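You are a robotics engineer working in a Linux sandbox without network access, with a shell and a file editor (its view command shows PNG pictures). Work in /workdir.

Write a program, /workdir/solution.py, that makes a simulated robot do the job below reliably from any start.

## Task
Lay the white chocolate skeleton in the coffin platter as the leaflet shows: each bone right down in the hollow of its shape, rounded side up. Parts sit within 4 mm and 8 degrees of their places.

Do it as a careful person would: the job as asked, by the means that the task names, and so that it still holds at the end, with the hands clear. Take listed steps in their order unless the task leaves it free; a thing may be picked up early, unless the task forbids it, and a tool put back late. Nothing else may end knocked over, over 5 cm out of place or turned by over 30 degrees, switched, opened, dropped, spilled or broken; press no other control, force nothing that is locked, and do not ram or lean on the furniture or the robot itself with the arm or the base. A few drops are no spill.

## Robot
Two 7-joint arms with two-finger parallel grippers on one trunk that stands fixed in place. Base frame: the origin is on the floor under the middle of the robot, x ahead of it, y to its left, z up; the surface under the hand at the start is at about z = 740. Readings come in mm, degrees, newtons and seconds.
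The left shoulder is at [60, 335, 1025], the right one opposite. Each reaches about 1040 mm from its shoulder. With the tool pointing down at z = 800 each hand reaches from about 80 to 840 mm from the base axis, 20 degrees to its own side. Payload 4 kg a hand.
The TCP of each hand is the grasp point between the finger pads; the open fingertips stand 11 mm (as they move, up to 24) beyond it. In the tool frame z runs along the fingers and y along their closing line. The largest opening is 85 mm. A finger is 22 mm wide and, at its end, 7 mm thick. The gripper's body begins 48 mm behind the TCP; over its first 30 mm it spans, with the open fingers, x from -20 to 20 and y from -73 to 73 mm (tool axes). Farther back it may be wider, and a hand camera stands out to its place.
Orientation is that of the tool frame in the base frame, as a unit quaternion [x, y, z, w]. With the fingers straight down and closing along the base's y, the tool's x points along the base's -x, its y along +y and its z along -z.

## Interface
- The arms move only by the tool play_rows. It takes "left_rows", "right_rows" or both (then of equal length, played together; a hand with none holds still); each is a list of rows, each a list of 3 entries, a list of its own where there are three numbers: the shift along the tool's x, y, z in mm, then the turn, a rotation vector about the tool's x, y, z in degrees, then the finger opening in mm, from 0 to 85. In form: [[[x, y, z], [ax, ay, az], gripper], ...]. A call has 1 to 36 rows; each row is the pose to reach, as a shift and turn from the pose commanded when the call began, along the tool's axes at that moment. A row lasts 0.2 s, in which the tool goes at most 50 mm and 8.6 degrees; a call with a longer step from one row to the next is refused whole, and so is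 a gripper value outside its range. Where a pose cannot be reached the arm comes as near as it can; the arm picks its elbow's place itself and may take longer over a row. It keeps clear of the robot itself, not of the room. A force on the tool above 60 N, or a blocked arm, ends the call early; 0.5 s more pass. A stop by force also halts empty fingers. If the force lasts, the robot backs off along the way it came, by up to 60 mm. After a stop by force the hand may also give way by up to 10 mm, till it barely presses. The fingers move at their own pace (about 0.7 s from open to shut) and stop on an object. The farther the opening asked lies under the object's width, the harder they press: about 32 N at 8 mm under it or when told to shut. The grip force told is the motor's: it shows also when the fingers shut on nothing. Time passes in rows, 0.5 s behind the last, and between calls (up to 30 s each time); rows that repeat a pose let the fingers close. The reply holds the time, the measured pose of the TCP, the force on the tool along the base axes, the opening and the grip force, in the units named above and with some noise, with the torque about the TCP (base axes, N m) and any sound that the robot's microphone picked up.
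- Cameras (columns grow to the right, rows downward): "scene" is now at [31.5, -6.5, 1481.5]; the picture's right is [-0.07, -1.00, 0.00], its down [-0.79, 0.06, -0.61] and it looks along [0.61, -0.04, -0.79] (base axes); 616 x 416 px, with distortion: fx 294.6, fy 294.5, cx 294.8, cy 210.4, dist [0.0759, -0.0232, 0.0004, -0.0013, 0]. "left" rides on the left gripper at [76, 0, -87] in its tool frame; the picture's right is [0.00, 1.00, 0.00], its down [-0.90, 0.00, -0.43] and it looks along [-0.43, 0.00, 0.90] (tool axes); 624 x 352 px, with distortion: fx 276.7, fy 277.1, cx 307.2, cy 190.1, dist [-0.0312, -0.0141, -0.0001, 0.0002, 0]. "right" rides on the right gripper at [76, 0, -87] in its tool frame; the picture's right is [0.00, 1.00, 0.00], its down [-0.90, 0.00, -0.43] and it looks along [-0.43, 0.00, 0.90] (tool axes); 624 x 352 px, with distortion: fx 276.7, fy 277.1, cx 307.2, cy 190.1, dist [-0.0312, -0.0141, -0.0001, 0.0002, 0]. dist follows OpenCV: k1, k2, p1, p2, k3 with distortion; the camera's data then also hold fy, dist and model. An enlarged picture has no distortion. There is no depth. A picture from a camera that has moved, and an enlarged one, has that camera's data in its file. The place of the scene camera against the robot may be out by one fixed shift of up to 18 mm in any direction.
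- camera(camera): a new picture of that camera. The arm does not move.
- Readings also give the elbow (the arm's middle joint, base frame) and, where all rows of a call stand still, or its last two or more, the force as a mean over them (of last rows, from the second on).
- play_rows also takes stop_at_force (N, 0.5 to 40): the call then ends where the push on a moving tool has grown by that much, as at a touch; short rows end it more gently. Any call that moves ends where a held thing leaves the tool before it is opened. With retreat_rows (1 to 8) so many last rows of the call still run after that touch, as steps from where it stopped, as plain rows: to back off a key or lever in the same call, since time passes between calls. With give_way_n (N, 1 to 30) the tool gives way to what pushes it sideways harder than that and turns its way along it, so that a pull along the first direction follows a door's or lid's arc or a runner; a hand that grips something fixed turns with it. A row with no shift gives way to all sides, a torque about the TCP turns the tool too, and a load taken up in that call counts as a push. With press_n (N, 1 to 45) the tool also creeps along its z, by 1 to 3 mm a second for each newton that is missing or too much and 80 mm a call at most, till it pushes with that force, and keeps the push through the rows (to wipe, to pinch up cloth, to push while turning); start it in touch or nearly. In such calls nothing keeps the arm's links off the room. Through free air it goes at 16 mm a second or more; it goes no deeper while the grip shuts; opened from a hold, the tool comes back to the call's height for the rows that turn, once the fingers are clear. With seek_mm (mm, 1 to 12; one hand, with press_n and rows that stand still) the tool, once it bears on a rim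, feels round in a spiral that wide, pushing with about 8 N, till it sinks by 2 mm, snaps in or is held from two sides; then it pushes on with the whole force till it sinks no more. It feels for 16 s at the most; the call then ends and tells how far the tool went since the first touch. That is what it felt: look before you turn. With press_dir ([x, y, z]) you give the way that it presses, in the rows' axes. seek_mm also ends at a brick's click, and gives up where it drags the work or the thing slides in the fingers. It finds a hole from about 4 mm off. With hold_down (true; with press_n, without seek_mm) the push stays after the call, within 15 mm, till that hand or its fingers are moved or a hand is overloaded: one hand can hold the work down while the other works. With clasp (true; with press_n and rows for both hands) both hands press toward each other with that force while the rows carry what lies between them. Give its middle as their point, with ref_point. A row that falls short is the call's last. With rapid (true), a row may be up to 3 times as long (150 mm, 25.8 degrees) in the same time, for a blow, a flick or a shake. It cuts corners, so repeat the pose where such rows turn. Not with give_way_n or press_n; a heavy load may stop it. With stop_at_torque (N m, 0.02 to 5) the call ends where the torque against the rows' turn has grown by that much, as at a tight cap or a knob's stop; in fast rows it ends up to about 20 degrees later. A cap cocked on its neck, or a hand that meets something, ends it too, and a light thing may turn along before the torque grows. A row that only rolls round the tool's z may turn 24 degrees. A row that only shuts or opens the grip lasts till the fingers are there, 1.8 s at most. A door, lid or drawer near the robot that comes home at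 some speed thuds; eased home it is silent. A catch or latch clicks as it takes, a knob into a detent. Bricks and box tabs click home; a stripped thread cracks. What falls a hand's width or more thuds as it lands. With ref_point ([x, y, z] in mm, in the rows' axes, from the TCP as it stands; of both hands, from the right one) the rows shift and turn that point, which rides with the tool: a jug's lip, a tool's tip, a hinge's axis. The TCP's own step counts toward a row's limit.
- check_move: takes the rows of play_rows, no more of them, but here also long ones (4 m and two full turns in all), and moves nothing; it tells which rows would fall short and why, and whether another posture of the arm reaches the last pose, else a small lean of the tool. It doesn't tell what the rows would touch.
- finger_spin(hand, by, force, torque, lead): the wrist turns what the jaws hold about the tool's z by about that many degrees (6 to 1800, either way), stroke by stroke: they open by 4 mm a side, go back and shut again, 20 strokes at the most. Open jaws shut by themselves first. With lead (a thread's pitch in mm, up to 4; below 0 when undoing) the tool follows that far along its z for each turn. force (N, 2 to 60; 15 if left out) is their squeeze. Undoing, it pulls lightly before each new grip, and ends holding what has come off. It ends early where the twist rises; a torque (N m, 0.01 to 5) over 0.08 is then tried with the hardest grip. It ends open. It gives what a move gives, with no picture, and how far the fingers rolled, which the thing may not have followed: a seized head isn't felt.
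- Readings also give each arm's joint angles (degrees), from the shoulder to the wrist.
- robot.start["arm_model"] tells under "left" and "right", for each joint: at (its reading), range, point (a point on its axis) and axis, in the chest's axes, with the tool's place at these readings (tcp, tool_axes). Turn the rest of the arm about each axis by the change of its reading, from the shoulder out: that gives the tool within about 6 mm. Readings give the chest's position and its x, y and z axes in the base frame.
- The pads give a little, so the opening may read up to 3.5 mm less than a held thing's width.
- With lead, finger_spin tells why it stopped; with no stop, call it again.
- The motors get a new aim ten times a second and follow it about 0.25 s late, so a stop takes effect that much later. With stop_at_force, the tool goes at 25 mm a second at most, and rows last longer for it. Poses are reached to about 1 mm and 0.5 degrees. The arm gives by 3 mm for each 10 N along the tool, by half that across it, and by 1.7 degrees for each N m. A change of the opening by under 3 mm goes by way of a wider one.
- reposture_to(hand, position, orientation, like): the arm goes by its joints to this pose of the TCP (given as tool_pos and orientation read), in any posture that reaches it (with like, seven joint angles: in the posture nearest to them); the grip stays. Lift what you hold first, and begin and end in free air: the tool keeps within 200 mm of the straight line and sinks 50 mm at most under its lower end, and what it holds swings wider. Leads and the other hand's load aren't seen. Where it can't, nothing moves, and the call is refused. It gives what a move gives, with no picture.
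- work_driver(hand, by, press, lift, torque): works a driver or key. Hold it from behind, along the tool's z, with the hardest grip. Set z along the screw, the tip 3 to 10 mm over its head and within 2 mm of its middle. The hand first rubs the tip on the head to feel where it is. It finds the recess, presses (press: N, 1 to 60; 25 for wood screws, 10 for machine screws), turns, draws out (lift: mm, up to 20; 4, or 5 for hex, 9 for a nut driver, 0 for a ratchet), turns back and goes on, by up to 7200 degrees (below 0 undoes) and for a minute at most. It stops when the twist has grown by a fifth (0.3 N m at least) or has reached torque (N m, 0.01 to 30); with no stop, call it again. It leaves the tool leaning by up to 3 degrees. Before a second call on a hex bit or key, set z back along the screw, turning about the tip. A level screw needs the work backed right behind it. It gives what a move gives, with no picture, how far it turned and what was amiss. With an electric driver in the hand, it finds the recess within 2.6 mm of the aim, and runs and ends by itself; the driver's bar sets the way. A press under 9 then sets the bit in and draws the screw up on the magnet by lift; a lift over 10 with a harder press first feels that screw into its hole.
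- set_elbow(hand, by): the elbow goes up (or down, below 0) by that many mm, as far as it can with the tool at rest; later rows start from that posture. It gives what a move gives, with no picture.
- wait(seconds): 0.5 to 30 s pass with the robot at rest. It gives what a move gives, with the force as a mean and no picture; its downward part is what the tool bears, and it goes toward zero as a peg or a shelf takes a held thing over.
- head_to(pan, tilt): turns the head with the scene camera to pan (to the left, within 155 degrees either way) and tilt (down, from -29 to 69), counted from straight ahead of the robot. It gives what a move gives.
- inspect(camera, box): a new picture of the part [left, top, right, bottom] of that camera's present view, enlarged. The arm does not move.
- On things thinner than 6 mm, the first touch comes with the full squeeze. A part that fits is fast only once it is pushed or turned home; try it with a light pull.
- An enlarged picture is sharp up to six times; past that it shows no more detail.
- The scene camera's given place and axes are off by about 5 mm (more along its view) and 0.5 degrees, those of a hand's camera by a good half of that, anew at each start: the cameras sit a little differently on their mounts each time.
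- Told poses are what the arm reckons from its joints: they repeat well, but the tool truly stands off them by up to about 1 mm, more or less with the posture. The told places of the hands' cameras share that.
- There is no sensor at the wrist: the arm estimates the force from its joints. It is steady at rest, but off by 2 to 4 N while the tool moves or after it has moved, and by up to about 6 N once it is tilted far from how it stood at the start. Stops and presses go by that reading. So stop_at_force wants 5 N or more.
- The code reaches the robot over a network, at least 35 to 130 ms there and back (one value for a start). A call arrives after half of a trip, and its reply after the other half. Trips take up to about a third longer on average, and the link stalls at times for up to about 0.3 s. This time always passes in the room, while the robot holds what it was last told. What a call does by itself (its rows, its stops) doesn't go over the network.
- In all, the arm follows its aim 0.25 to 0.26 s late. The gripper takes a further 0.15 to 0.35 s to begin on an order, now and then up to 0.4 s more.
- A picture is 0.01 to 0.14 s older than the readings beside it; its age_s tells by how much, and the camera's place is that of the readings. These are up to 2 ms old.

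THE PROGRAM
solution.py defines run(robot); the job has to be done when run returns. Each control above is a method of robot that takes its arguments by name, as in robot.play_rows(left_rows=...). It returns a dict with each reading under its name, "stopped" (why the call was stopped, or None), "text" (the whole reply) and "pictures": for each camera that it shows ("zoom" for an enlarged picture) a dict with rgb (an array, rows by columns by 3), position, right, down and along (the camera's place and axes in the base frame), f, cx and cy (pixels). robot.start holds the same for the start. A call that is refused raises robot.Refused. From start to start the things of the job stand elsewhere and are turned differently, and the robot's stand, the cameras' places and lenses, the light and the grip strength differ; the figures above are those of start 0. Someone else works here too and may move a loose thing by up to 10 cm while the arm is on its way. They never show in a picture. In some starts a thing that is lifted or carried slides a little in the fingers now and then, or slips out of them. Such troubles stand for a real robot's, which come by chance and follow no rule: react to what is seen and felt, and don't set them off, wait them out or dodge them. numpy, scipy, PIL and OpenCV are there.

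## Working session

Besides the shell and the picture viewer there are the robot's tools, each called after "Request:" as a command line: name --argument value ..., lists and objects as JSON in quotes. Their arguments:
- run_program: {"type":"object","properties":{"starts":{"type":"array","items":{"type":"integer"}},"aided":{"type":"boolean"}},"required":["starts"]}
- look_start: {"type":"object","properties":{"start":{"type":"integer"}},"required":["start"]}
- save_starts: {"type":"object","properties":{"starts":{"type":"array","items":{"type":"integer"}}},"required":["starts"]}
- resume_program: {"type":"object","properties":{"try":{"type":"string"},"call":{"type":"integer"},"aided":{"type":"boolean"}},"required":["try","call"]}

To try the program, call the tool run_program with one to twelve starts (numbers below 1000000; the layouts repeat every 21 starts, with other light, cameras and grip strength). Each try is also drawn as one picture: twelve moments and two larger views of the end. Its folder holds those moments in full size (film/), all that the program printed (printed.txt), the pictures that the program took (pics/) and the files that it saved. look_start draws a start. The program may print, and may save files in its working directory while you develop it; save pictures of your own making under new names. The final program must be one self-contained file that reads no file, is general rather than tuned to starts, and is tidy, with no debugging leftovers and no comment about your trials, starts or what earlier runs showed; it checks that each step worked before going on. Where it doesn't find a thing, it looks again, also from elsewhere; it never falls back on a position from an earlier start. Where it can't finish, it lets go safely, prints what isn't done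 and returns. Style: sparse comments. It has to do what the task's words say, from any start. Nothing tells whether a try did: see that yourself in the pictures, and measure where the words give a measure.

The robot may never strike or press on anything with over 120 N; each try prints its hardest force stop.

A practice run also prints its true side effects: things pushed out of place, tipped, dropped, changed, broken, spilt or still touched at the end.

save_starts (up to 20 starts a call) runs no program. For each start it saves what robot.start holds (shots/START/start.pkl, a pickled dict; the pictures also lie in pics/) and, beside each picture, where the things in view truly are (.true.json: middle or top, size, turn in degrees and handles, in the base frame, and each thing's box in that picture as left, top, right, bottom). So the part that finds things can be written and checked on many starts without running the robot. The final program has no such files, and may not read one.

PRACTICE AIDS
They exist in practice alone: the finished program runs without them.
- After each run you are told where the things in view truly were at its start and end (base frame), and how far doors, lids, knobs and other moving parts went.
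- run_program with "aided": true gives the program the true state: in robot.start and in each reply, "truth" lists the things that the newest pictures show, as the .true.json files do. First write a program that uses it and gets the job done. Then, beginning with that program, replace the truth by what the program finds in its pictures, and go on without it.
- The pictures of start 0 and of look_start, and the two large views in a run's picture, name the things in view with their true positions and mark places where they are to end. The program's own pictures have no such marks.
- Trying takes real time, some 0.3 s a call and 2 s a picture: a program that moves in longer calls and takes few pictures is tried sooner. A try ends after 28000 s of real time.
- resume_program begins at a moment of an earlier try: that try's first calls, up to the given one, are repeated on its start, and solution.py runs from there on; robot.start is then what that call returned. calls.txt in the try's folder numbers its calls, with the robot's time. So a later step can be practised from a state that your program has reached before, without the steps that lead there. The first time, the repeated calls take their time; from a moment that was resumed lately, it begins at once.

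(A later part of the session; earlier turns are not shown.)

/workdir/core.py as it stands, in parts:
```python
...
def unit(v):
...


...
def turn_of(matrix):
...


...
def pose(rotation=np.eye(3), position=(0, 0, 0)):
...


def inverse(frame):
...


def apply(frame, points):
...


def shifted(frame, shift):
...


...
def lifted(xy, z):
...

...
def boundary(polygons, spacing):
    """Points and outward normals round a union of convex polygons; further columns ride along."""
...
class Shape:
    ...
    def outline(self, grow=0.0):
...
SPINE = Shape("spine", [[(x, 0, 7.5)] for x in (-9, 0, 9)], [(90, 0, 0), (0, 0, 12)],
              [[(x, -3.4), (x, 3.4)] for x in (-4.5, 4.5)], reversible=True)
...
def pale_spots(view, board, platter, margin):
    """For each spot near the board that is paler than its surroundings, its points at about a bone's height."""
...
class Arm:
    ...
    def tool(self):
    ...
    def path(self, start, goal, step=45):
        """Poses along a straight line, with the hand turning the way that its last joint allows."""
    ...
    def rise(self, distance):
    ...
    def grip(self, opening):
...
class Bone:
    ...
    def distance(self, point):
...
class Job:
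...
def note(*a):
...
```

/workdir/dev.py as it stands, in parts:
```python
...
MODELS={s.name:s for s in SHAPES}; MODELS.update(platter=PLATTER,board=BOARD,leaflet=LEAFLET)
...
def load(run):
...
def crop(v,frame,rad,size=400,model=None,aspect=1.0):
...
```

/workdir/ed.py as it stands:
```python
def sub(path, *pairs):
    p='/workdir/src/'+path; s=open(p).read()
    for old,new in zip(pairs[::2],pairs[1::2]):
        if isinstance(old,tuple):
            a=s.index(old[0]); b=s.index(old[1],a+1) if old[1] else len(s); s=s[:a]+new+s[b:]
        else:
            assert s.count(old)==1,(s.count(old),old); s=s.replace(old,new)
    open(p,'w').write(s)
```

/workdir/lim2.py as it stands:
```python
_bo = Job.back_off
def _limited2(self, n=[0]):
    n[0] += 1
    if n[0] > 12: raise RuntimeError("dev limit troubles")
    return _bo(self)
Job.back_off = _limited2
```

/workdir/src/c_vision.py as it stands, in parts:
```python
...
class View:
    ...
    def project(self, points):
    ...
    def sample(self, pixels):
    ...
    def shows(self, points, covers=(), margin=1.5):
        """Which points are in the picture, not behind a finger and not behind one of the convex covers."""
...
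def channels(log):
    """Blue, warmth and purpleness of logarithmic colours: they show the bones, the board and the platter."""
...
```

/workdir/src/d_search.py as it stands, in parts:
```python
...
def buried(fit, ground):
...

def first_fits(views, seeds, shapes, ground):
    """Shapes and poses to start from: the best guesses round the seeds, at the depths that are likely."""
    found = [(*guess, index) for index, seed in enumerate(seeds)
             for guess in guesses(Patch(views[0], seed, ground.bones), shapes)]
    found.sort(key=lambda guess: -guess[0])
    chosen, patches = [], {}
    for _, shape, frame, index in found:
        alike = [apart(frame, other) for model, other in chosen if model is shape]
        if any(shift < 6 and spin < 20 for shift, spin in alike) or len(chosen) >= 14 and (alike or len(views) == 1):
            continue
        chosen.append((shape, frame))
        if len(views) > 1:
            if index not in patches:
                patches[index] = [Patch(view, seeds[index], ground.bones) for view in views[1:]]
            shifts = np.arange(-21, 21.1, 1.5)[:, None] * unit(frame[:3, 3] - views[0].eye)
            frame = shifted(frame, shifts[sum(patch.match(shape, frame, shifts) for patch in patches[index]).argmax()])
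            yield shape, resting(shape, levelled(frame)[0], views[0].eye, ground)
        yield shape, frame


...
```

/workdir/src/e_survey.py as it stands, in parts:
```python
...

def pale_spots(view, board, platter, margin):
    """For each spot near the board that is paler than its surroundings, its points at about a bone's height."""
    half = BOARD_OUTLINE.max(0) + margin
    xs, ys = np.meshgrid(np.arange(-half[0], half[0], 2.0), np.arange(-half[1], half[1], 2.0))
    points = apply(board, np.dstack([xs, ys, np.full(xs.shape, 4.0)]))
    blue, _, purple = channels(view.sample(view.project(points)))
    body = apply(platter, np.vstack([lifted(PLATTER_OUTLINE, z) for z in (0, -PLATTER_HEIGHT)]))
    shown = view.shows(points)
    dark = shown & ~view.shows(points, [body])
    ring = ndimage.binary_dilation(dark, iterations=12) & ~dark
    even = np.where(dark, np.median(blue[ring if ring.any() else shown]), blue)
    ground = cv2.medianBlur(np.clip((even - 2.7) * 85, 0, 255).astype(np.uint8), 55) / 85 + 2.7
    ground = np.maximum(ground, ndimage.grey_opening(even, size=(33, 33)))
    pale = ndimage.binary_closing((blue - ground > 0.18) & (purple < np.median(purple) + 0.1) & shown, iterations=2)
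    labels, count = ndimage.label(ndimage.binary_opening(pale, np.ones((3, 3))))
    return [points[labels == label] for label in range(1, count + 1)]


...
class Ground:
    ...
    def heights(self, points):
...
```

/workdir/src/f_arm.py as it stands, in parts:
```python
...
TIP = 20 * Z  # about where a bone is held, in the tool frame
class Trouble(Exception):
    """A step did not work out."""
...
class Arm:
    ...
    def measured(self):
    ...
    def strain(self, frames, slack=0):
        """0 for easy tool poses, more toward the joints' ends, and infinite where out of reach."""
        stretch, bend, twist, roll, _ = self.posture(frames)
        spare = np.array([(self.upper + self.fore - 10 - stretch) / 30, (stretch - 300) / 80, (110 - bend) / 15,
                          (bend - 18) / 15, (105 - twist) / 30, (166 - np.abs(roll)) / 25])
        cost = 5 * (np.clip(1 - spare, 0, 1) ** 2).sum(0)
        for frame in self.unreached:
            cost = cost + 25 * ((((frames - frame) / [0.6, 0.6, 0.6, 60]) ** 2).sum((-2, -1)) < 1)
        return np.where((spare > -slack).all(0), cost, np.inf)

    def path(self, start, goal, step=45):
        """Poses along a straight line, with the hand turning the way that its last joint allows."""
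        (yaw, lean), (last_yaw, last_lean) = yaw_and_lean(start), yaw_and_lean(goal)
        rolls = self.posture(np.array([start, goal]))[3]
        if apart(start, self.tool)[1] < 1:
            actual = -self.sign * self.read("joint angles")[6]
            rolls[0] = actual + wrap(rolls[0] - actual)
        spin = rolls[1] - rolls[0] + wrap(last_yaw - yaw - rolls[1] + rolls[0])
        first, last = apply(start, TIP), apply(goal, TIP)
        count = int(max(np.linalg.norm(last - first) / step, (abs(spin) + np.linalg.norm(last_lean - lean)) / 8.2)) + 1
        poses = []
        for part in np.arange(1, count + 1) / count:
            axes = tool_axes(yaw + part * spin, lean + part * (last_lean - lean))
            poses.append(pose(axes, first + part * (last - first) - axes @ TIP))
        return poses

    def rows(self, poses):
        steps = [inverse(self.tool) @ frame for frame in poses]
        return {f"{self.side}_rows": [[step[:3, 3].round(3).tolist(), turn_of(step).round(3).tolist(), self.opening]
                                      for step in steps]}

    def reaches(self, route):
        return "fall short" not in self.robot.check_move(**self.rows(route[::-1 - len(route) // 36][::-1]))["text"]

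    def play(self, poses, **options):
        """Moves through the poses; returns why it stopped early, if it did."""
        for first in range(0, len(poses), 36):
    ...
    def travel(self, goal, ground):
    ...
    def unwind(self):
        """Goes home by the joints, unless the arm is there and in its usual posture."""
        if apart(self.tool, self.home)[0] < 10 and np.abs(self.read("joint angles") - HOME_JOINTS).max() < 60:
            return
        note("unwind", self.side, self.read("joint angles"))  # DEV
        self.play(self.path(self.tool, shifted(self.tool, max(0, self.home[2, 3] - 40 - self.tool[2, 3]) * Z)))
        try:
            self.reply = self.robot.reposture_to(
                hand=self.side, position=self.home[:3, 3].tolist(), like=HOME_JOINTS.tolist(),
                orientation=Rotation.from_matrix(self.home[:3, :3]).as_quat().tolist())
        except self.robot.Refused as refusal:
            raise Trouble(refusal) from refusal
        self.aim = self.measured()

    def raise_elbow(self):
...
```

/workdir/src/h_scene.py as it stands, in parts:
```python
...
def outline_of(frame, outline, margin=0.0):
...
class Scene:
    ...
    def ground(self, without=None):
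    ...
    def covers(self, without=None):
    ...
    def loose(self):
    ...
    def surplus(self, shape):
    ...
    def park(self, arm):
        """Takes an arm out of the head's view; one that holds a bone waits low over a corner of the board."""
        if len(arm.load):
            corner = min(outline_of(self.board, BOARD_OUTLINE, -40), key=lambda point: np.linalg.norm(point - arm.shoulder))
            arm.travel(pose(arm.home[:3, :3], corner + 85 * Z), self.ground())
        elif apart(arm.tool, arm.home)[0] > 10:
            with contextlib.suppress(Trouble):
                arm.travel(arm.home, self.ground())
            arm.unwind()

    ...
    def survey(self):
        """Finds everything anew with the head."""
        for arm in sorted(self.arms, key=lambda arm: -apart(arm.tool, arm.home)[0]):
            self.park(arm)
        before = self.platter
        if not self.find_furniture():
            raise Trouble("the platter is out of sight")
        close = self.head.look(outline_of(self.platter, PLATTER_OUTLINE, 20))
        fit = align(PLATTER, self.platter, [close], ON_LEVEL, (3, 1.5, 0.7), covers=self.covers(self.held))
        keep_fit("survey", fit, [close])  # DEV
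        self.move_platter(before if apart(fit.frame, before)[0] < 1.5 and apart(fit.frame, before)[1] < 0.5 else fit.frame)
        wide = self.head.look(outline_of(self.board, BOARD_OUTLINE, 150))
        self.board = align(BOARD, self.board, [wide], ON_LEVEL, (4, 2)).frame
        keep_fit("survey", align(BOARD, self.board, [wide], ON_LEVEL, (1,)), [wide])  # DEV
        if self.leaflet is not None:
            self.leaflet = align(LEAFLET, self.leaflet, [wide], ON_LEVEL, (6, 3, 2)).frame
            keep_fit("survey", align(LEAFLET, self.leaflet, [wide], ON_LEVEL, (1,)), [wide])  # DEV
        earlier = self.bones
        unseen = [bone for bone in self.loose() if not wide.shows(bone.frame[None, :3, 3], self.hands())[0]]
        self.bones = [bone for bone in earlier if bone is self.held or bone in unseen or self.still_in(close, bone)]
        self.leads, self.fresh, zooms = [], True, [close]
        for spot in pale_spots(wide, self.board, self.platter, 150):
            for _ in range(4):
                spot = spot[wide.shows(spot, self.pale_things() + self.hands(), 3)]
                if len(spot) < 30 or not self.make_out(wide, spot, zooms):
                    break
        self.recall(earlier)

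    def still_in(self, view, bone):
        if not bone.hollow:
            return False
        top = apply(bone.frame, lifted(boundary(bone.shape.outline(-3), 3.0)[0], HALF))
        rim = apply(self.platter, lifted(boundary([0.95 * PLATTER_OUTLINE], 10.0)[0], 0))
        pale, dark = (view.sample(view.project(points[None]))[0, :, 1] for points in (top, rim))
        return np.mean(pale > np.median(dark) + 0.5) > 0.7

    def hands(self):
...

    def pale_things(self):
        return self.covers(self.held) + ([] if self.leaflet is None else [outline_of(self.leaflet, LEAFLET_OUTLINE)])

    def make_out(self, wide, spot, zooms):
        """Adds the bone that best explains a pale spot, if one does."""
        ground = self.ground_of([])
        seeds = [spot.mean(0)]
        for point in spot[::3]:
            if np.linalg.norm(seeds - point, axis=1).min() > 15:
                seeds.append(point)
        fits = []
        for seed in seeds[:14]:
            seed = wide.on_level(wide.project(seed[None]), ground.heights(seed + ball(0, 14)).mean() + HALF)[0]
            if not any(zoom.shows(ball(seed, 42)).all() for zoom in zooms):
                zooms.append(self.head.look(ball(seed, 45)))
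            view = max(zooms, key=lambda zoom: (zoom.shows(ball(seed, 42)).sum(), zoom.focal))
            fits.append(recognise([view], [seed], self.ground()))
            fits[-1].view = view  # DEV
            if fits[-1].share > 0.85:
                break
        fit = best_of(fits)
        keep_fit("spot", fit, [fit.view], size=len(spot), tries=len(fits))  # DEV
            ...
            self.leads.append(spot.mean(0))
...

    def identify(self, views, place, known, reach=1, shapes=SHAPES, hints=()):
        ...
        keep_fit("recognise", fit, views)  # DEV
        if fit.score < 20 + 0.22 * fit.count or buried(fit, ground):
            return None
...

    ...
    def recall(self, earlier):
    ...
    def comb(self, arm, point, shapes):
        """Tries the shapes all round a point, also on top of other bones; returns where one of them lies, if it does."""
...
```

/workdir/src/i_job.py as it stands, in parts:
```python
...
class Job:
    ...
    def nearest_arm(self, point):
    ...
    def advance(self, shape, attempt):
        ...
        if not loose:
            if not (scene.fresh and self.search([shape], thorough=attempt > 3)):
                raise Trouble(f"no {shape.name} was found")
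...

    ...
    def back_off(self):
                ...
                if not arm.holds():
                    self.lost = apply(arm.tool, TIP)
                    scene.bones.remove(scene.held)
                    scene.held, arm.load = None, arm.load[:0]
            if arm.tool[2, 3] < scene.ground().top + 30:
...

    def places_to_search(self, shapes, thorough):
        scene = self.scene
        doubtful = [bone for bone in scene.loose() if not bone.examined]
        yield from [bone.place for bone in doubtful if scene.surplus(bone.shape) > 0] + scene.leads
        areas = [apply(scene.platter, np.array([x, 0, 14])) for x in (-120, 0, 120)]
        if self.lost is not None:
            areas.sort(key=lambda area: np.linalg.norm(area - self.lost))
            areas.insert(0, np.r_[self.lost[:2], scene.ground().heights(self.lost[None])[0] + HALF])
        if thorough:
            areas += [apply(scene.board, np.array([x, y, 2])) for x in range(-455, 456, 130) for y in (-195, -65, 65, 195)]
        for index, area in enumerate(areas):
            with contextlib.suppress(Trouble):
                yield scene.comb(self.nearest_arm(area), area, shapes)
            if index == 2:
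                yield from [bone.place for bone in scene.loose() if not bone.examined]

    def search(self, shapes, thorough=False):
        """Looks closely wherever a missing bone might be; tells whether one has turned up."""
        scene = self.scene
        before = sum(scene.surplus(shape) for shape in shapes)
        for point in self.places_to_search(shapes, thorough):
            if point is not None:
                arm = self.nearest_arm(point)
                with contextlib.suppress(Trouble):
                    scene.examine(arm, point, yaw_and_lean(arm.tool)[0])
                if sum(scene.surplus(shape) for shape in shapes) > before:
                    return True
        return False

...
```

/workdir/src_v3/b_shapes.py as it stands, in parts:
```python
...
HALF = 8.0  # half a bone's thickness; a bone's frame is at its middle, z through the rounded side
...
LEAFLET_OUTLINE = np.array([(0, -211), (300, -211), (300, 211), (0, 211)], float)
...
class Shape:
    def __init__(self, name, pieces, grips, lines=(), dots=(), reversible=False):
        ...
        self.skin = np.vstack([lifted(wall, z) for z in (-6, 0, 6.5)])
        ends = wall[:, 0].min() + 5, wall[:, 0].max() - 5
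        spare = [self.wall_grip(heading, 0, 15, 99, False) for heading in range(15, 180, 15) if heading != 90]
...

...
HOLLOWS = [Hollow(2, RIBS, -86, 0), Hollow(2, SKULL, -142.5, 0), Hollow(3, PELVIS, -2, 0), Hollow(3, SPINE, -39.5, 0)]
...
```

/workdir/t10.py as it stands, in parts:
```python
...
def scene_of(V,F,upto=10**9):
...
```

```bash
cd /workdir && cat > t11.py <<'EOF'
from t10 import *
V,F=load('013_start5')
w=[f for f in F if f['name']=='board'][0]['views'][0]; v=V[w]; s=scene_of(V,F,w+1)
im=cv2.resize(v.rgb[:,:,::-1],None,fx=2,fy=2,interpolation=cv2.INTER_CUBIC)
for sp in pale_spots(v,s.board,s.platter,150):
    for p in v.project(sp[::5]): cv2.circle(im,tuple((p*2).astype(int).tolist()),0,(0,0,255))
f=[f for f in F if f['views'][0]==75][-1]
low=np.hstack([crop(V[k],f['frame'],40,416,SPINE,.7) for k in (75,76,74)])
cv2.imwrite('pics/show.png',np.vstack([im,low]))
EOF
python t11.py
```

```text
Traceback (most recent call last):
  File "/workdir/t11.py", line 9, in <module>
    cv2.imwrite('pics/show.png',np.vstack([im,low]))
                                ~~~~~~~~~^^^^^^^^^^
ValueError: all the input array dimensions except for the concatenation axis must match exactly, but along dimension 1, the array at index 0 has size 1232 and the array at index 1 has size 1248
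```

View /workdir/pics/show.png

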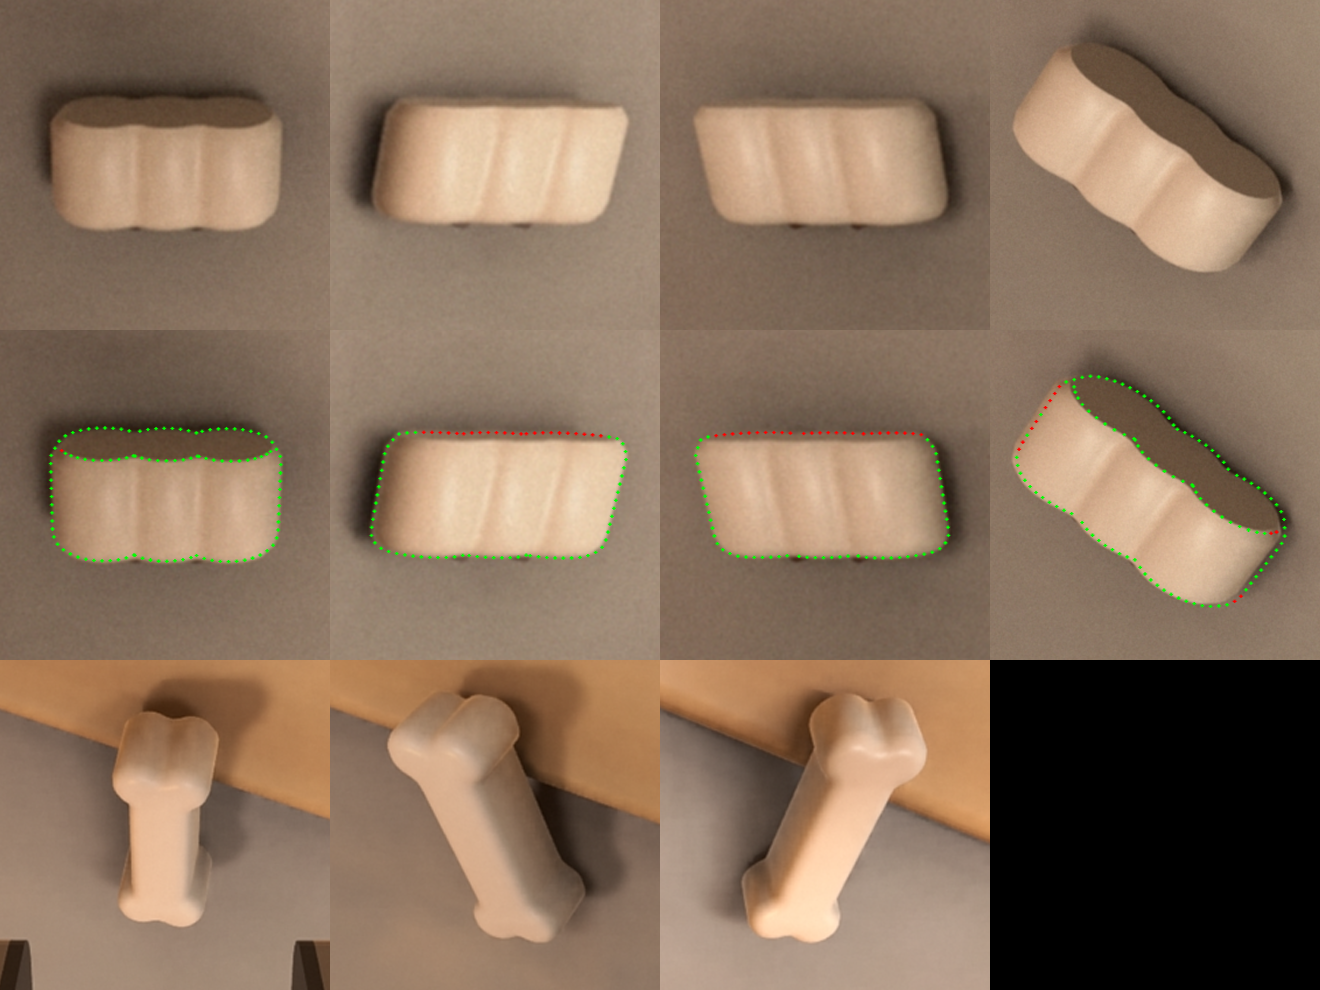

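```bash
cd /workdir && sed -i 's/np.vstack(\[im,low\])/np.vstack([im[100:700],low[:,:1232]])/' t11.py && python t11.py
```

```text
(no output)
```

View /workdir/pics/show.png

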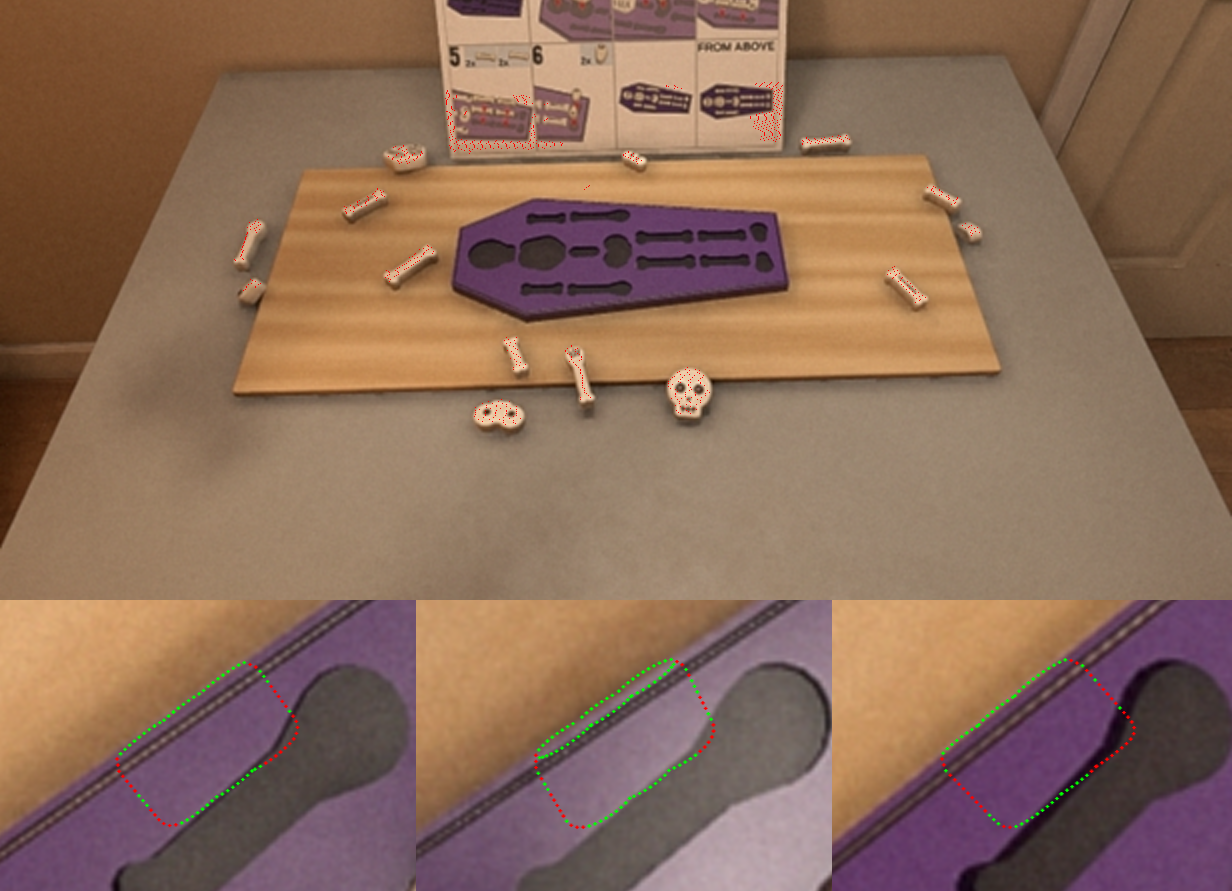

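```bash
cd /workdir && cat > t11.py <<'EOF'
from t10 import *
import glob,os
def col(v,shape,frame):
    pts=apply(frame,lifted(boundary(shape.outline(-3),3.0)[0],0))+5*Z
    ok=v.shows(pts)
    if ok.sum()<3: return np.nan,np.nan
    c=v.sample(v.project(pts[ok][None]))[0]
    return np.median(channels(c)[2]), np.median(c[:,1])-np.percentile(v.log[::4,::4,1],98)
for d in sorted(glob.glob('runs/01[013]_start*')):
    run=os.path.basename(d); V,F=load(run); A=[];B=[];Pl=[]
    for f in F:
        if f['tag']=='examine' and f['name']!='board':
            vs=[V[k] for k in f['views']]
            t=min([t for t in vs[0].truth if 'choc' in t['name']],key=lambda t:np.linalg.norm(t['centre']-f['frame'][:3,3]))
            c=np.nanmedian([col(v,MODELS[f['name']],f['frame']) for v in vs],axis=0); e=np.linalg.norm(t['centre']-f['frame'][:3,3])
            if e<4: A.append(c)
            elif e>15: B.append(c)
    print(run,'true',np.nanmin(A,0),np.nanmax(A,0),'false',np.array(B).round(2).tolist()[:6])
EOF
python t11.py 2>&1 | grep -v Warn | cut -c1-220
```

```text
010_start11 true [-0.05 -0.09] [-0.03  0.28] false []
010_start16 true [-0.08 -0.08] [-0.06  0.18] false []
010_start19 true [-0.05 -0.05] [-0.04  0.29] false []
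011_start13 true [-0.06 -0.06] [-0.05  0.19] false []
011_start14 true [-0.09 -0.08] [-0.07  0.1 ] false [[-0.07999999821186066, -0.47999998927116394]]
011_start15 true [-0.07 -0.06] [-0.04  0.19] false [[-0.05999999865889549, -0.019999999552965164], [-0.03999999910593033, -0.23000000417232513], [0.2199999988079071, -0.7400000095367432], [0.3400000035762787, -0.82999998
011_start17 true [-0.06 -0.05] [-0.04  0.11] false []
011_start5 true [-0.06 -0.07] [-0.06 -0.05] false []
011_start6 true [-0.04 -0.05] [-0.03  0.13] false []
013_start22 true [-0.07 -0.09] [-0.05  0.15] false []
013_start23 true [-0.08 -0.07] [-0.05  0.18] false []
013_start25 true [-0.06 -0.07] [-0.04  0.19] false []
013_start28 true [-0.08 -0.18] [-0.07  0.26] false []
013_start30 true [-0.08 -0.12] [-0.06  0.14] false []
013_start39 true [-0.08 -0.07] [-0.06  0.06] false []
013_start41 true [-0.09 -0.03] [-0.07  0.27] false []
013_start5 true [-0.08 -0.11] [-0.05  0.15] false [[0.2800000011920929, -0.6899999976158142], [0.28999999165534973, -0.7699999809265137], [0.2800000011920929, -0.6899999976158142], [0.25999999046325684, -0.66000002622604
```

```bash
cd /workdir && cat > e1.py <<'EOF'
from ed import sub
sub('f_arm.py',
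('    def rows(', '    def reaches('),
'''    def rows(self, poses):
        rows, last = [], np.zeros(3)
        for frame in poses:
            step = inverse(self.tool) @ frame
            short = turn_of(step)
            last = min(short, short - 360 * unit(short), key=lambda spin: np.linalg.norm(spin - last))
            rows.append([step[:3, 3].round(3).tolist(), last.round(3).tolist(), self.opening])
        return {f"{self.side}_rows": rows}

''',
('        cost = 5 * (np.clip(1 - spare', '    def path('),
'''        failures = sum((((frames - frame) / [0.6, 0.6, 0.6, 60]) ** 2).sum((-2, -1)) < 1 for frame in self.unreached)
        cost = 5 * (np.clip(1 - spare, 0, 1) ** 2).sum(0) + 25 * failures
        return np.where((spare > -slack).all(0) & (failures < 2 + 10 * slack), cost, np.inf)

''',
'''            raise Trouble(refusal) from refusal
        self.aim = self.measured()
''', '''            raise Trouble(refusal) from refusal
        self.aim, self.unreached = self.measured(), []
''')
sub('d_search.py', 'def first_fits(', '''def is_pale(fit, views):
    """Whether most of the pictures show white chocolate where the fit lies."""
    points = apply(fit.frame, fit.model.core) + 5 * Z
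    votes = []
    for view in views:
        shown = points[view.shows(points)]
        if len(shown):
            colour = np.median(view.sample(view.project(shown[None]))[0], axis=0)
            votes.append(channels(colour)[2] < 0.08 and colour[1] > np.percentile(view.log[..., 1], 98) - 0.42)
    return 2 * sum(votes) > len(votes)


def first_fits(''')
sub('b_shapes.py', "        ends = wall[:, 0].min()", "        self.core = lifted(boundary(self.outline(-3), 3.0)[0], 0)\n        ends = wall[:, 0].min()")
sub('e_survey.py',
"def pale_spots(view, board, platter, margin):", "def pale_spots(view, board, platter, covers, margin):",
'''    shown = view.shows(points)
    dark = shown & ~view.shows(points, [body])
    ring = ndimage.binary_dilation(dark, iterations=12) & ~dark
    even = np.where(dark, np.median(blue[ring if ring.any() else shown]), blue)
''', '''    shown = view.shows(points, covers)
    dark = shown & ~view.shows(points, [body])
    ring = ndimage.binary_dilation(dark, iterations=12) & ~dark & shown
    even = np.where(dark | ~shown, np.median(blue[ring] if ring.any() else blue), blue)
''')
sub('h_scene.py',
"            arm.travel(pose(arm.home[:3, :3], corner + 85 * Z), self.ground())\n",
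"            with contextlib.suppress(Trouble):\n                arm.travel(pose(arm.home[:3, :3], corner + 85 * Z), self.ground())\n",
"or buried(fit, ground):", "or buried(fit, ground) or not is_pale(fit, views):",
"top = apply(bone.frame, lifted(boundary(bone.shape.outline(-3), 3.0)[0], HALF))", "top = apply(bone.frame, bone.shape.core + HALF * Z)",
('        for spot in pale_spots(', '    def still_in('),
'''        screens = self.hands() + ([] if self.leaflet is None else [outline_of(self.leaflet, LEAFLET_OUTLINE)])
        for spot in pale_spots(wide, self.board, self.platter, screens, 150):
            for _ in range(4):
                spot = spot[wide.shows(spot, self.covers(self.held), 3)]
                if len(spot) < 30 or not self.make_out(wide, spot, zooms):
                    break
        self.recall(earlier)
        sure = [bone for bone in earlier if bone.examined and not bone.hollow]
        self.bones = list(dict.fromkeys(next((old for old in sure if old.distance(bone.place) < 12), bone)
                                        if bone not in earlier else bone for bone in self.bones))

''',
('    def pale_things(', '    def make_out('), '')
sub('i_job.py',
"            if not (scene.fresh and self.search([shape], thorough=attempt > 3)):", "            if not self.search([shape], thorough=scene.fresh):",
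'''                    self.lost = apply(arm.tool, TIP)
                    scene.bones.remove(scene.held)
''', '''                    self.lost, scene.held.examined = apply(arm.tool, TIP), False
''',
('    def places_to_search(', '    def search('),
'''    def places_to_search(self, shapes, thorough):
        scene = self.scene

        def doubtful(surplus):
            for _ in HOLLOWS:
                yield next((bone.place for bone in scene.loose()
                            if not bone.examined and scene.surplus(bone.shape) >= surplus), None)

        def combed(areas):
            for area in areas:
                with contextlib.suppress(Trouble):
                    yield scene.comb(self.nearest_arm(area), area, shapes)

        yield from doubtful(1)
        yield from scene.leads
        platter = apply(scene.platter, np.array([(x, 0, 14) for x in (-120, 0, 120)]))
        if self.lost is not None:
            yield from combed([np.r_[self.lost[:2], scene.ground().heights(self.lost[None])[0] + HALF], *platter])
        if thorough:
            yield from combed(apply(scene.board, np.array([(x, y, 2) for y in (-195, 195) for x in range(-195, 196, 130)]))
                              if False else [])
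            areas = apply(scene.board, np.array([(x, y, 6) for x in range(-455, 456, 130) for y in range(-195, 196, 130)]))
            hidden = scene.platter if scene.leaflet is None else scene.leaflet
            areas = sorted(areas, key=lambda area: np.linalg.norm((area - hidden[:3, 3]) * (2, 1, 0)))
            yield from itertools.chain(combed(areas[:4]), combed(platter), doubtful(-1), combed(areas[4:]))

''',
'''            yield from combed(apply(scene.board, np.array([(x, y, 2) for y in (-195, 195) for x in range(-195, 196, 130)]))
                              if False else [])
''', '')
EOF
python e1.py && ./build.sh lim2.py && cat > t11.py <<'EOF'
from t10 import *
import glob,os
for d in sorted(glob.glob('runs/01[013]_start*')):
    V,F=load(os.path.basename(d))
    w=[f for f in F if f['name']=='board'][0]['views'][0]; v=V[w]; s=scene_of(V,F,w+1)
    sp=pale_spots(v,s.board,s.platter,[outline_of(s.leaflet,LEAFLET_OUTLINE)],150)
    T=np.array([t['centre'] for t in v.truth if 'choc' in t['name']]); P=v.project(T)
    sizes=[max([len(q) for q in sp if np.linalg.norm(v.project(q)-p,axis=1).min()<4]+[0]) for p in P]
    ext=[(len(q),q.mean(0).round().tolist()) for q in sp if len(q)>=25 and np.linalg.norm(v.project(q)[:,None]-P,axis=2).min()>4]
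    print(d,len(T),sorted(sizes)[:3],ext)
EOF
python t11.py
```

```text
runs/010_start11 14 [80, 88, 93] []
runs/010_start16 14 [91, 92, 101] []
runs/010_start19 14 [78, 82, 95] []
runs/011_start13 14 [55, 95, 108] [(33, [607.0, -215.0, 756.0])]
runs/011_start14 14 [104, 105, 115] []
runs/011_start15 14 [74, 76, 107] [(34, [813.0, 101.0, 756.0]), (45, [851.0, 118.0, 756.0]), (31, [853.0, 86.0, 756.0]), (30, [853.0, 163.0, 756.0])]
runs/011_start17 14 [86, 103, 118] []
runs/011_start5 14 [49, 49, 77] []
runs/011_start6 14 [69, 83, 105] []
runs/013_start22 14 [102, 117, 125] []
runs/013_start23 14 [87, 98, 106] []
runs/013_start25 14 [67, 106, 114] []
runs/013_start28 14 [94, 108, 110] []
runs/013_start30 14 [82, 108, 108] []
runs/013_start39 14 [74, 93, 107] []
runs/013_start41 14 [28, 82, 96] []
runs/013_start5 14 [58, 65, 70] []
```

```bash
cd /workdir && python - <<'EOF'
from ed import sub
sub('h_scene.py', '''            for _ in range(4):
                spot =''', '''            for least in (20, 30, 30, 30):
                spot =''', "len(spot) < 30 or", "len(spot) < least or")
EOF
cat > inj.py <<'EOF'
# practice only: lets some bones go over the platter, to test the recovery
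_lah = Job.look_at_hold
_st = {"n": 0, "rng": None}
def _inj(self):
    arm, plan = self.plan.arm, self.plan
    if _st["rng"] is None:
        _st["rng"] = np.random.default_rng(int(arm.lens["f"] * 1000)); _st["at"] = set(_st["rng"].choice(np.arange(2, 18), 4, replace=False).tolist())
    if plan.goal.hollow:
        _st["n"] += 1
        if _st["n"] in _st["at"]:
            to = apply(self.scene.platter, np.r_[_st["rng"].uniform(-150, 100), _st["rng"].uniform(-55, 55), 0]) - plan.goal.frame[:3, 3]
            arm.travel(shifted(arm.tool, (*to[:2], 8)), self.scene.ground())
            o = arm.opening; arm.grip(o + 14); arm.rise(20); arm.opening = o
            note("TROUBLE injected drop", self.scene.held.shape.name, arm.tool[:3, 3])
            raise Trouble("test drop")
    return _lah(self)
Job.look_at_hold = _inj
EOF
sed -i 's/n\[0\] > 12/n[0] > 16/' lim2.py; ./build.sh lim2.py inj.py && python -c "import solution"
```

```text
(no output)
```

Request:
run_program --starts '[5,39,24,29,31,33]' --aided true

```text
start 5: the program ran to its end; ended at 1344 s after 1013 calls; force stops 0; side effects: none; picture: runs/014_start5/film.png
truly, at the start (base frame, mm): coffin platter middle [700.0, 6.0, 759.0], turned -90.0 degrees; chocolate skull middle [515.0, -60.0, 755.0], turned 173.0 degrees; chocolate rib cage middle [875.0, 271.0, 757.0], turned 26.0 degrees; chocolate spine middle [853.0, -14.0, 760.0], turned -127.0 degrees; chocolate pelvis middle [499.0, 126.0, 748.0], turned -7.0 degrees; chocolate upper arm bone middle [561.0, 113.0, 760.0], turned 21.0 degrees; chocolate upper arm bone middle [774.0, -376.0, 760.0], turned -134.0 degrees; chocolate forearm middle [535.0, 47.0, 760.0], turned 14.0 degrees; chocolate forearm middle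 [738.0, 431.0, 748.0], turned -4.0 degrees; chocolate thigh bone middle [889.0, -258.0, 748.0], turned -84.0 degrees; chocolate thigh bone middle [688.0, 237.0, 760.0], turned -45.0 degrees; chocolate shin bone middle [786.0, 305.0, 760.0], turned -50.0 degrees; chocolate shin bone middle [637.0, -303.0, 760.0], turned 29.0 degrees; chocolate foot middle [664.0, 409.0, 754.0], turned 119.0 degrees; chocolate foot middle [730.0, -400.0, 748.0], turned -163.0 degrees
truly, at the end (base frame, mm): coffin platter middle [700.0, 6.0, 759.0], turned -90.0 degrees; chocolate skull middle [700.0, 149.0, 768.0], turned -90.0 degrees; chocolate rib cage middle [701.0, 92.0, 768.0], turned -89.0 degrees; chocolate spine middle [700.0, 46.0, 768.0], turned 90.0 degrees; chocolate pelvis middle [700.0, 8.0, 768.0], turned -90.0 degrees; chocolate upper arm bone middle [648.0, 90.0, 768.0], turned 90.0 degrees; chocolate upper arm bone middle [753.0, 91.0, 768.0], turned -90.0 degrees; chocolate forearm middle [646.0, 28.0, 768.0], turned -90.0 degrees; chocolate forearm middle [755.0, 29.0, 768.0], turned -89.0 degrees; chocolate thigh bone middle [719.0, -45.0, 768.0], turned 90.0 degrees; chocolate thigh bone middle [681.0, -45.0, 768.0], turned -91.0 degrees; chocolate shin bone middle [719.0, -110.0, 768.0], turned -90.0 degrees; chocolate shin bone middle [681.0, -110.0, 768.0], turned -90.0 degrees; chocolate foot middle [722.0, -153.0, 768.0], turned 1.0 degrees; chocolate foot middle [678.0, -154.0, 768.0], turned 179.0 degrees
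Looking again: test drop
Looking again: no free way for the arm
Looking again: test drop
Looking again: test drop
The skeleton is laid in the platter.

start 39: the program ran to its end; ended at 3866 s after 2657 calls; force stops 0; side effects: none; picture: runs/014_start39/film.png
truly, at the start (base frame, mm): coffin platter middle [614.0, -151.0, 759.0], turned -173.0 degrees; chocolate skull middle [491.0, -371.0, 760.0], turned -22.0 degrees; chocolate rib cage middle [486.0, 55.0, 760.0], turned -106.0 degrees; chocolate spine middle [731.0, -499.0, 760.0], turned 55.0 degrees; chocolate pelvis middle [616.0, 195.0, 760.0], turned 138.0 degrees; chocolate upper arm bone middle [506.0, -8.0, 760.0], turned -23.0 degrees; chocolate upper arm bone middle [786.0, -540.0, 756.0], turned 137.0 degrees; chocolate forearm middle [603.0, -323.0, 760.0], turned 2.0 degrees; chocolate forearm middle [535.0, 216.0, 760.0], turned 179.0 degrees; chocolate thigh bone middle [834.0, -433.0, 755.0], turned -139.0 degrees; chocolate thigh bone middle [657.0, 89.0, 760.0], turned -164.0 degrees; chocolate shin bone middle [726.0, 168.0, 760.0], turned 149.0 degrees; chocolate shin bone middle [585.0, -548.0, 748.0], turned -12.0 degrees; chocolate foot middle [799.0, 201.0, 760.0], turned 106.0 degrees; chocolate foot middle [658.0, -573.0, 748.0], turned 157.0 degrees; bone board middle [650.0, -142.0, 746.0], turned -90.0 degrees
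truly, at the end (base frame, mm): coffin platter middle [614.0, -151.0, 759.0], turned -173.0 degrees; chocolate skull middle [755.0, -134.0, 768.0], turned -173.0 degrees; chocolate rib cage middle [700.0, -142.0, 768.0], turned -174.0 degrees; chocolate spine middle [654.0, -146.0, 768.0], turned 7.0 degrees; chocolate pelvis middle [617.0, -151.0, 768.0], turned -173.0 degrees; chocolate upper arm bone middle [704.0, -193.0, 768.0], turned 7.0 degrees; chocolate upper arm bone middle [691.0, -88.0, 768.0], turned 7.0 degrees; chocolate forearm middle [642.0, -203.0, 768.0], turned -173.0 degrees; chocolate forearm middle [630.0, -94.0, 768.0], turned -173.0 degrees; chocolate thigh bone middle [566.0, -176.0, 768.0], turned -174.0 degrees; chocolate thigh bone middle [561.0, -138.0, 768.0], turned 6.0 degrees; chocolate shin bone middle [501.0, -184.0, 768.0], turned -173.0 degrees; chocolate shin bone middle [496.0, -146.0, 768.0], turned 7.0 degrees; chocolate foot middle [453.0, -148.0, 768.0], turned 97.0 degrees; chocolate foot middle [459.0, -194.0, 768.0], turned -82.0 degrees
Looking again: the rib cage has moved
Looking again: test drop
Looking again: the forearm is not where it was
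Looking again: no forearm was found
Looking again: no forearm was found
Looking again: no forearm was found
Looking again: no forearm was found
Looking again: test drop
Looking again: something lies in the way
Looking again: test drop
Looking again: no free way for the arm
The skeleton is laid in the platter.

start 24: the program ran to its end; ended at 896 s after 740 calls; force stops 0; side effects: none; picture: runs/014_start24/film.png
truly, at the start (base frame, mm): coffin platter middle [700.0, 6.0, 759.0], turned -90.0 degrees; chocolate skull middle [659.0, -410.0, 748.0], turned 70.0 degrees; chocolate rib cage middle [628.0, 377.0, 760.0], turned -124.0 degrees; chocolate spine middle [671.0, -341.0, 760.0], turned -116.0 degrees; chocolate pelvis middle [522.0, 330.0, 754.0], turned 154.0 degrees; chocolate upper arm bone middle [592.0, 253.0, 760.0], turned -176.0 degrees; chocolate upper arm bone middle [856.0, -360.0, 760.0], turned -51.0 degrees; chocolate forearm middle [549.0, 23.0, 760.0], turned 103.0 degrees; chocolate forearm middle [551.0, 146.0, 760.0], turned 28.0 degrees; chocolate thigh bone middle [775.0, -286.0, 760.0], turned -78.0 degrees; chocolate thigh bone middle [664.0, 240.0, 760.0], turned -99.0 degrees; chocolate shin bone middle [863.0, 359.0, 760.0], turned 157.0 degrees; chocolate shin bone middle [587.0, -341.0, 760.0], turned 79.0 degrees; chocolate foot middle [727.0, 373.0, 760.0], turned -136.0 degrees; chocolate foot middle [828.0, -187.0, 760.0], turned -130.0 degrees; bone board middle [700.0, 8.0, 746.0], turned -90.0 degrees
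truly, at the end (base frame, mm): coffin platter middle [700.0, 6.0, 759.0], turned -90.0 degrees; chocolate skull middle [700.0, 150.0, 768.0], turned -90.0 degrees; chocolate rib cage middle [701.0, 93.0, 768.0], turned -90.0 degrees; chocolate spine middle [700.0, 45.0, 768.0], turned -90.0 degrees; chocolate pelvis middle [701.0, 9.0, 768.0], turned -90.0 degrees; chocolate upper arm bone middle [646.0, 91.0, 768.0], turned 90.0 degrees; chocolate upper arm bone middle [753.0, 90.0, 768.0], turned -90.0 degrees; chocolate forearm middle [755.0, 29.0, 768.0], turned -89.0 degrees; chocolate forearm middle [646.0, 28.0, 768.0], turned -90.0 degrees; chocolate thigh bone middle [719.0, -45.0, 768.0], turned -89.0 degrees; chocolate thigh bone middle [680.0, -44.0, 768.0], turned 90.0 degrees; chocolate shin bone middle [719.0, -110.0, 768.0], turned 90.0 degrees; chocolate shin bone middle [681.0, -111.0, 768.0], turned 91.0 degrees; chocolate foot middle [678.0, -153.0, 768.0], turned -179.0 degrees; chocolate foot middle [723.0, -152.0, 768.0], turned 1.0 degrees
Looking again: test drop
Looking again: no free way for the arm
Looking again: test drop
Looking again: no free way for the arm
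Looking again: the foot has moved
The skeleton is laid in the platter.

start 29: the program ran to its end; ended at 985 s after 794 calls; force stops 0; side effects: none; picture: runs/014_start29/film.png
truly, at the start (base frame, mm): coffin platter middle [650.0, 6.0, 759.0], turned -90.0 degrees; chocolate skull middle [479.0, -96.0, 758.0], turned 162.0 degrees; chocolate rib cage middle [772.0, 358.0, 760.0], turned -131.0 degrees; chocolate spine middle [525.0, -205.0, 760.0], turned -165.0 degrees; chocolate pelvis middle [473.0, 324.0, 754.0], turned -153.0 degrees; chocolate upper arm bone middle [478.0, 166.0, 757.0], turned 176.0 degrees; chocolate upper arm bone middle [669.0, -265.0, 760.0], turned -65.0 degrees; chocolate forearm middle [732.0, -400.0, 748.0], turned 4.0 degrees; chocolate forearm middle [516.0, 23.0, 760.0], turned -139.0 degrees; chocolate thigh bone middle [789.0, -216.0, 760.0], turned -37.0 degrees; chocolate thigh bone middle [645.0, 254.0, 760.0], turned -10.0 degrees; chocolate shin bone middle [688.0, 425.0, 749.0], turned 7.0 degrees; chocolate shin bone middle [465.0, -242.0, 755.0], turned 16.0 degrees; chocolate foot middle [536.0, 234.0, 760.0], turned -164.0 degrees; chocolate foot middle [521.0, -45.0, 760.0], turned -178.0 degrees; bone board middle [650.0, 8.0, 746.0], turned -90.0 degrees
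truly, at the end (base frame, mm): coffin platter middle [650.0, 6.0, 759.0], turned -90.0 degrees; chocolate skull middle [650.0, 148.0, 768.0], turned -90.0 degrees; chocolate rib cage middle [650.0, 92.0, 768.0], turned -90.0 degrees; chocolate spine middle [650.0, 46.0, 768.0], turned -90.0 degrees; chocolate pelvis middle [650.0, 8.0, 768.0], turned -88.0 degrees; chocolate upper arm bone middle [702.0, 90.0, 768.0], turned -90.0 degrees; chocolate upper arm bone middle [598.0, 90.0, 768.0], turned 90.0 degrees; chocolate forearm middle [705.0, 28.0, 768.0], turned -90.0 degrees; chocolate forearm middle [595.0, 28.0, 768.0], turned -90.0 degrees; chocolate thigh bone middle [669.0, -45.0, 768.0], turned 90.0 degrees; chocolate thigh bone middle [631.0, -45.0, 768.0], turned 89.0 degrees; chocolate shin bone middle [669.0, -109.0, 768.0], turned -90.0 degrees; chocolate shin bone middle [631.0, -110.0, 768.0], turned 90.0 degrees; chocolate foot middle [627.0, -152.0, 768.0], turned -180.0 degrees; chocolate foot middle [672.0, -153.0, 768.0], turned 1.0 degrees
Looking again: test drop
Looking again: no free way for the arm
Looking again: test drop
Looking again: test drop
The skeleton is laid in the platter.

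start 31: the program ran to its end; ended at 1092 s after 860 calls; force stops 0; side effects: none; picture: runs/014_start31/film.png
truly, at the start (base frame, mm): coffin platter middle [650.0, 56.0, 759.0], turned -90.0 degrees; chocolate skull middle [464.0, -150.0, 754.0], turned -160.0 degrees; chocolate rib cage middle [761.0, 385.0, 760.0], turned -142.0 degrees; chocolate spine middle [449.0, -55.0, 748.0], turned 76.0 degrees; chocolate pelvis middle [588.0, 384.0, 760.0], turned -166.0 degrees; chocolate upper arm bone middle [519.0, 266.0, 760.0], turned 64.0 degrees; chocolate upper arm bone middle [845.0, -238.0, 748.0], turned 170.0 degrees; chocolate forearm middle [743.0, -343.0, 756.0], turned 146.0 degrees; chocolate forearm middle [596.0, 482.0, 748.0], turned 27.0 degrees; chocolate thigh bone middle [718.0, -190.0, 760.0], turned 88.0 degrees; chocolate thigh bone middle [611.0, 275.0, 760.0], turned -24.0 degrees; chocolate shin bone middle [797.0, 308.0, 760.0], turned 100.0 degrees; chocolate shin bone middle [566.0, -222.0, 760.0], turned -91.0 degrees; chocolate foot middle [510.0, 53.0, 760.0], turned -137.0 degrees; chocolate foot middle [448.0, -224.0, 748.0], turned -79.0 degrees; bone board middle [650.0, 58.0, 746.0], turned -90.0 degrees
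truly, at the end (base frame, mm): coffin platter middle [650.0, 56.0, 759.0], turned -90.0 degrees; chocolate skull middle [650.0, 198.0, 768.0], turned -90.0 degrees; chocolate rib cage middle [650.0, 142.0, 768.0], turned -90.0 degrees; chocolate spine middle [649.0, 95.0, 768.0], turned -90.0 degrees; chocolate pelvis middle [650.0, 59.0, 768.0], turned -90.0 degrees; chocolate upper arm bone middle [703.0, 140.0, 768.0], turned -90.0 degrees; chocolate upper arm bone middle [596.0, 140.0, 768.0], turned -90.0 degrees; chocolate forearm middle [595.0, 77.0, 768.0], turned -90.0 degrees; chocolate forearm middle [705.0, 79.0, 768.0], turned -89.0 degrees; chocolate thigh bone middle [630.0, 6.0, 768.0], turned -91.0 degrees; chocolate thigh bone middle [670.0, 5.0, 768.0], turned -89.0 degrees; chocolate shin bone middle [631.0, -60.0, 768.0], turned 90.0 degrees; chocolate shin bone middle [669.0, -60.0, 768.0], turned -90.0 degrees; chocolate foot middle [627.0, -103.0, 768.0], turned -179.0 degrees; chocolate foot middle [673.0, -103.0, 768.0], turned 1.0 degrees
Looking again: test drop
Looking again: no free way for the arm
Looking again: the shin bone did not come up
Looking again: the shin bone has moved
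Looking again: stopped in row 25 (right hand): the held thing left the tool; the commanded pose is now the measured one
Looking again: test drop
Looking again: test drop
The skeleton is laid in the platter.

start 33: the program ran to its end; ended at 1088 s after 852 calls; force stops 0; side effects: none; picture: runs/014_start33/film.png
truly, at the start (base frame, mm): coffin platter middle [650.0, -44.0, 759.0], turned -90.0 degrees; chocolate skull middle [633.0, -405.0, 760.0], turned 162.0 degrees; chocolate rib cage middle [490.0, 71.0, 760.0], turned -82.0 degrees; chocolate spine middle [517.0, -366.0, 760.0], turned -163.0 degrees; chocolate pelvis middle [696.0, 290.0, 760.0], turned -109.0 degrees; chocolate upper arm bone middle [561.0, 181.0, 760.0], turned -102.0 degrees; chocolate upper arm bone middle [800.0, -386.0, 760.0], turned 13.0 degrees; chocolate forearm middle [452.0, -197.0, 749.0], turned -71.0 degrees; chocolate forearm middle [786.0, 62.0, 760.0], turned 55.0 degrees; chocolate thigh bone middle [785.0, -288.0, 760.0], turned 126.0 degrees; chocolate thigh bone middle [614.0, 190.0, 760.0], turned -99.0 degrees; chocolate shin bone middle [776.0, 372.0, 754.0], turned 70.0 degrees; chocolate shin bone middle [529.0, -406.0, 760.0], turned -12.0 degrees; chocolate foot middle [551.0, 289.0, 760.0], turned -128.0 degrees; chocolate foot middle [569.0, -335.0, 760.0], turned -69.0 degrees; bone board middle [650.0, -42.0, 746.0], turned -90.0 degrees
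truly, at the end (base frame, mm): coffin platter middle [650.0, -44.0, 759.0], turned -90.0 degrees; chocolate skull middle [651.0, 99.0, 768.0], turned -90.0 degrees; chocolate rib cage middle [651.0, 42.0, 768.0], turned -90.0 degrees; chocolate spine middle [650.0, -3.0, 768.0], turned -90.0 degrees; chocolate pelvis middle [650.0, -42.0, 768.0], turned -90.0 degrees; chocolate upper arm bone middle [702.0, 40.0, 768.0], turned 90.0 degrees; chocolate upper arm bone middle [596.0, 40.0, 768.0], turned 90.0 degrees; chocolate forearm middle [595.0, -21.0, 768.0], turned -90.0 degrees; chocolate forearm middle [705.0, -21.0, 768.0], turned -89.0 degrees; chocolate thigh bone middle [668.0, -95.0, 768.0], turned 91.0 degrees; chocolate thigh bone middle [630.0, -95.0, 768.0], turned -90.0 degrees; chocolate shin bone middle [631.0, -160.0, 768.0], turned -89.0 degrees; chocolate shin bone middle [669.0, -159.0, 768.0], turned -90.0 degrees; chocolate foot middle [627.0, -203.0, 768.0], turned -179.0 degrees; chocolate foot middle [673.0, -203.0, 768.0], turned -3.0 degrees
Looking again: the skull has moved
Looking again: test drop
Looking again: no free way for the arm
Looking again: test drop
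Looking again: test drop
The skeleton is laid in the platter.
```

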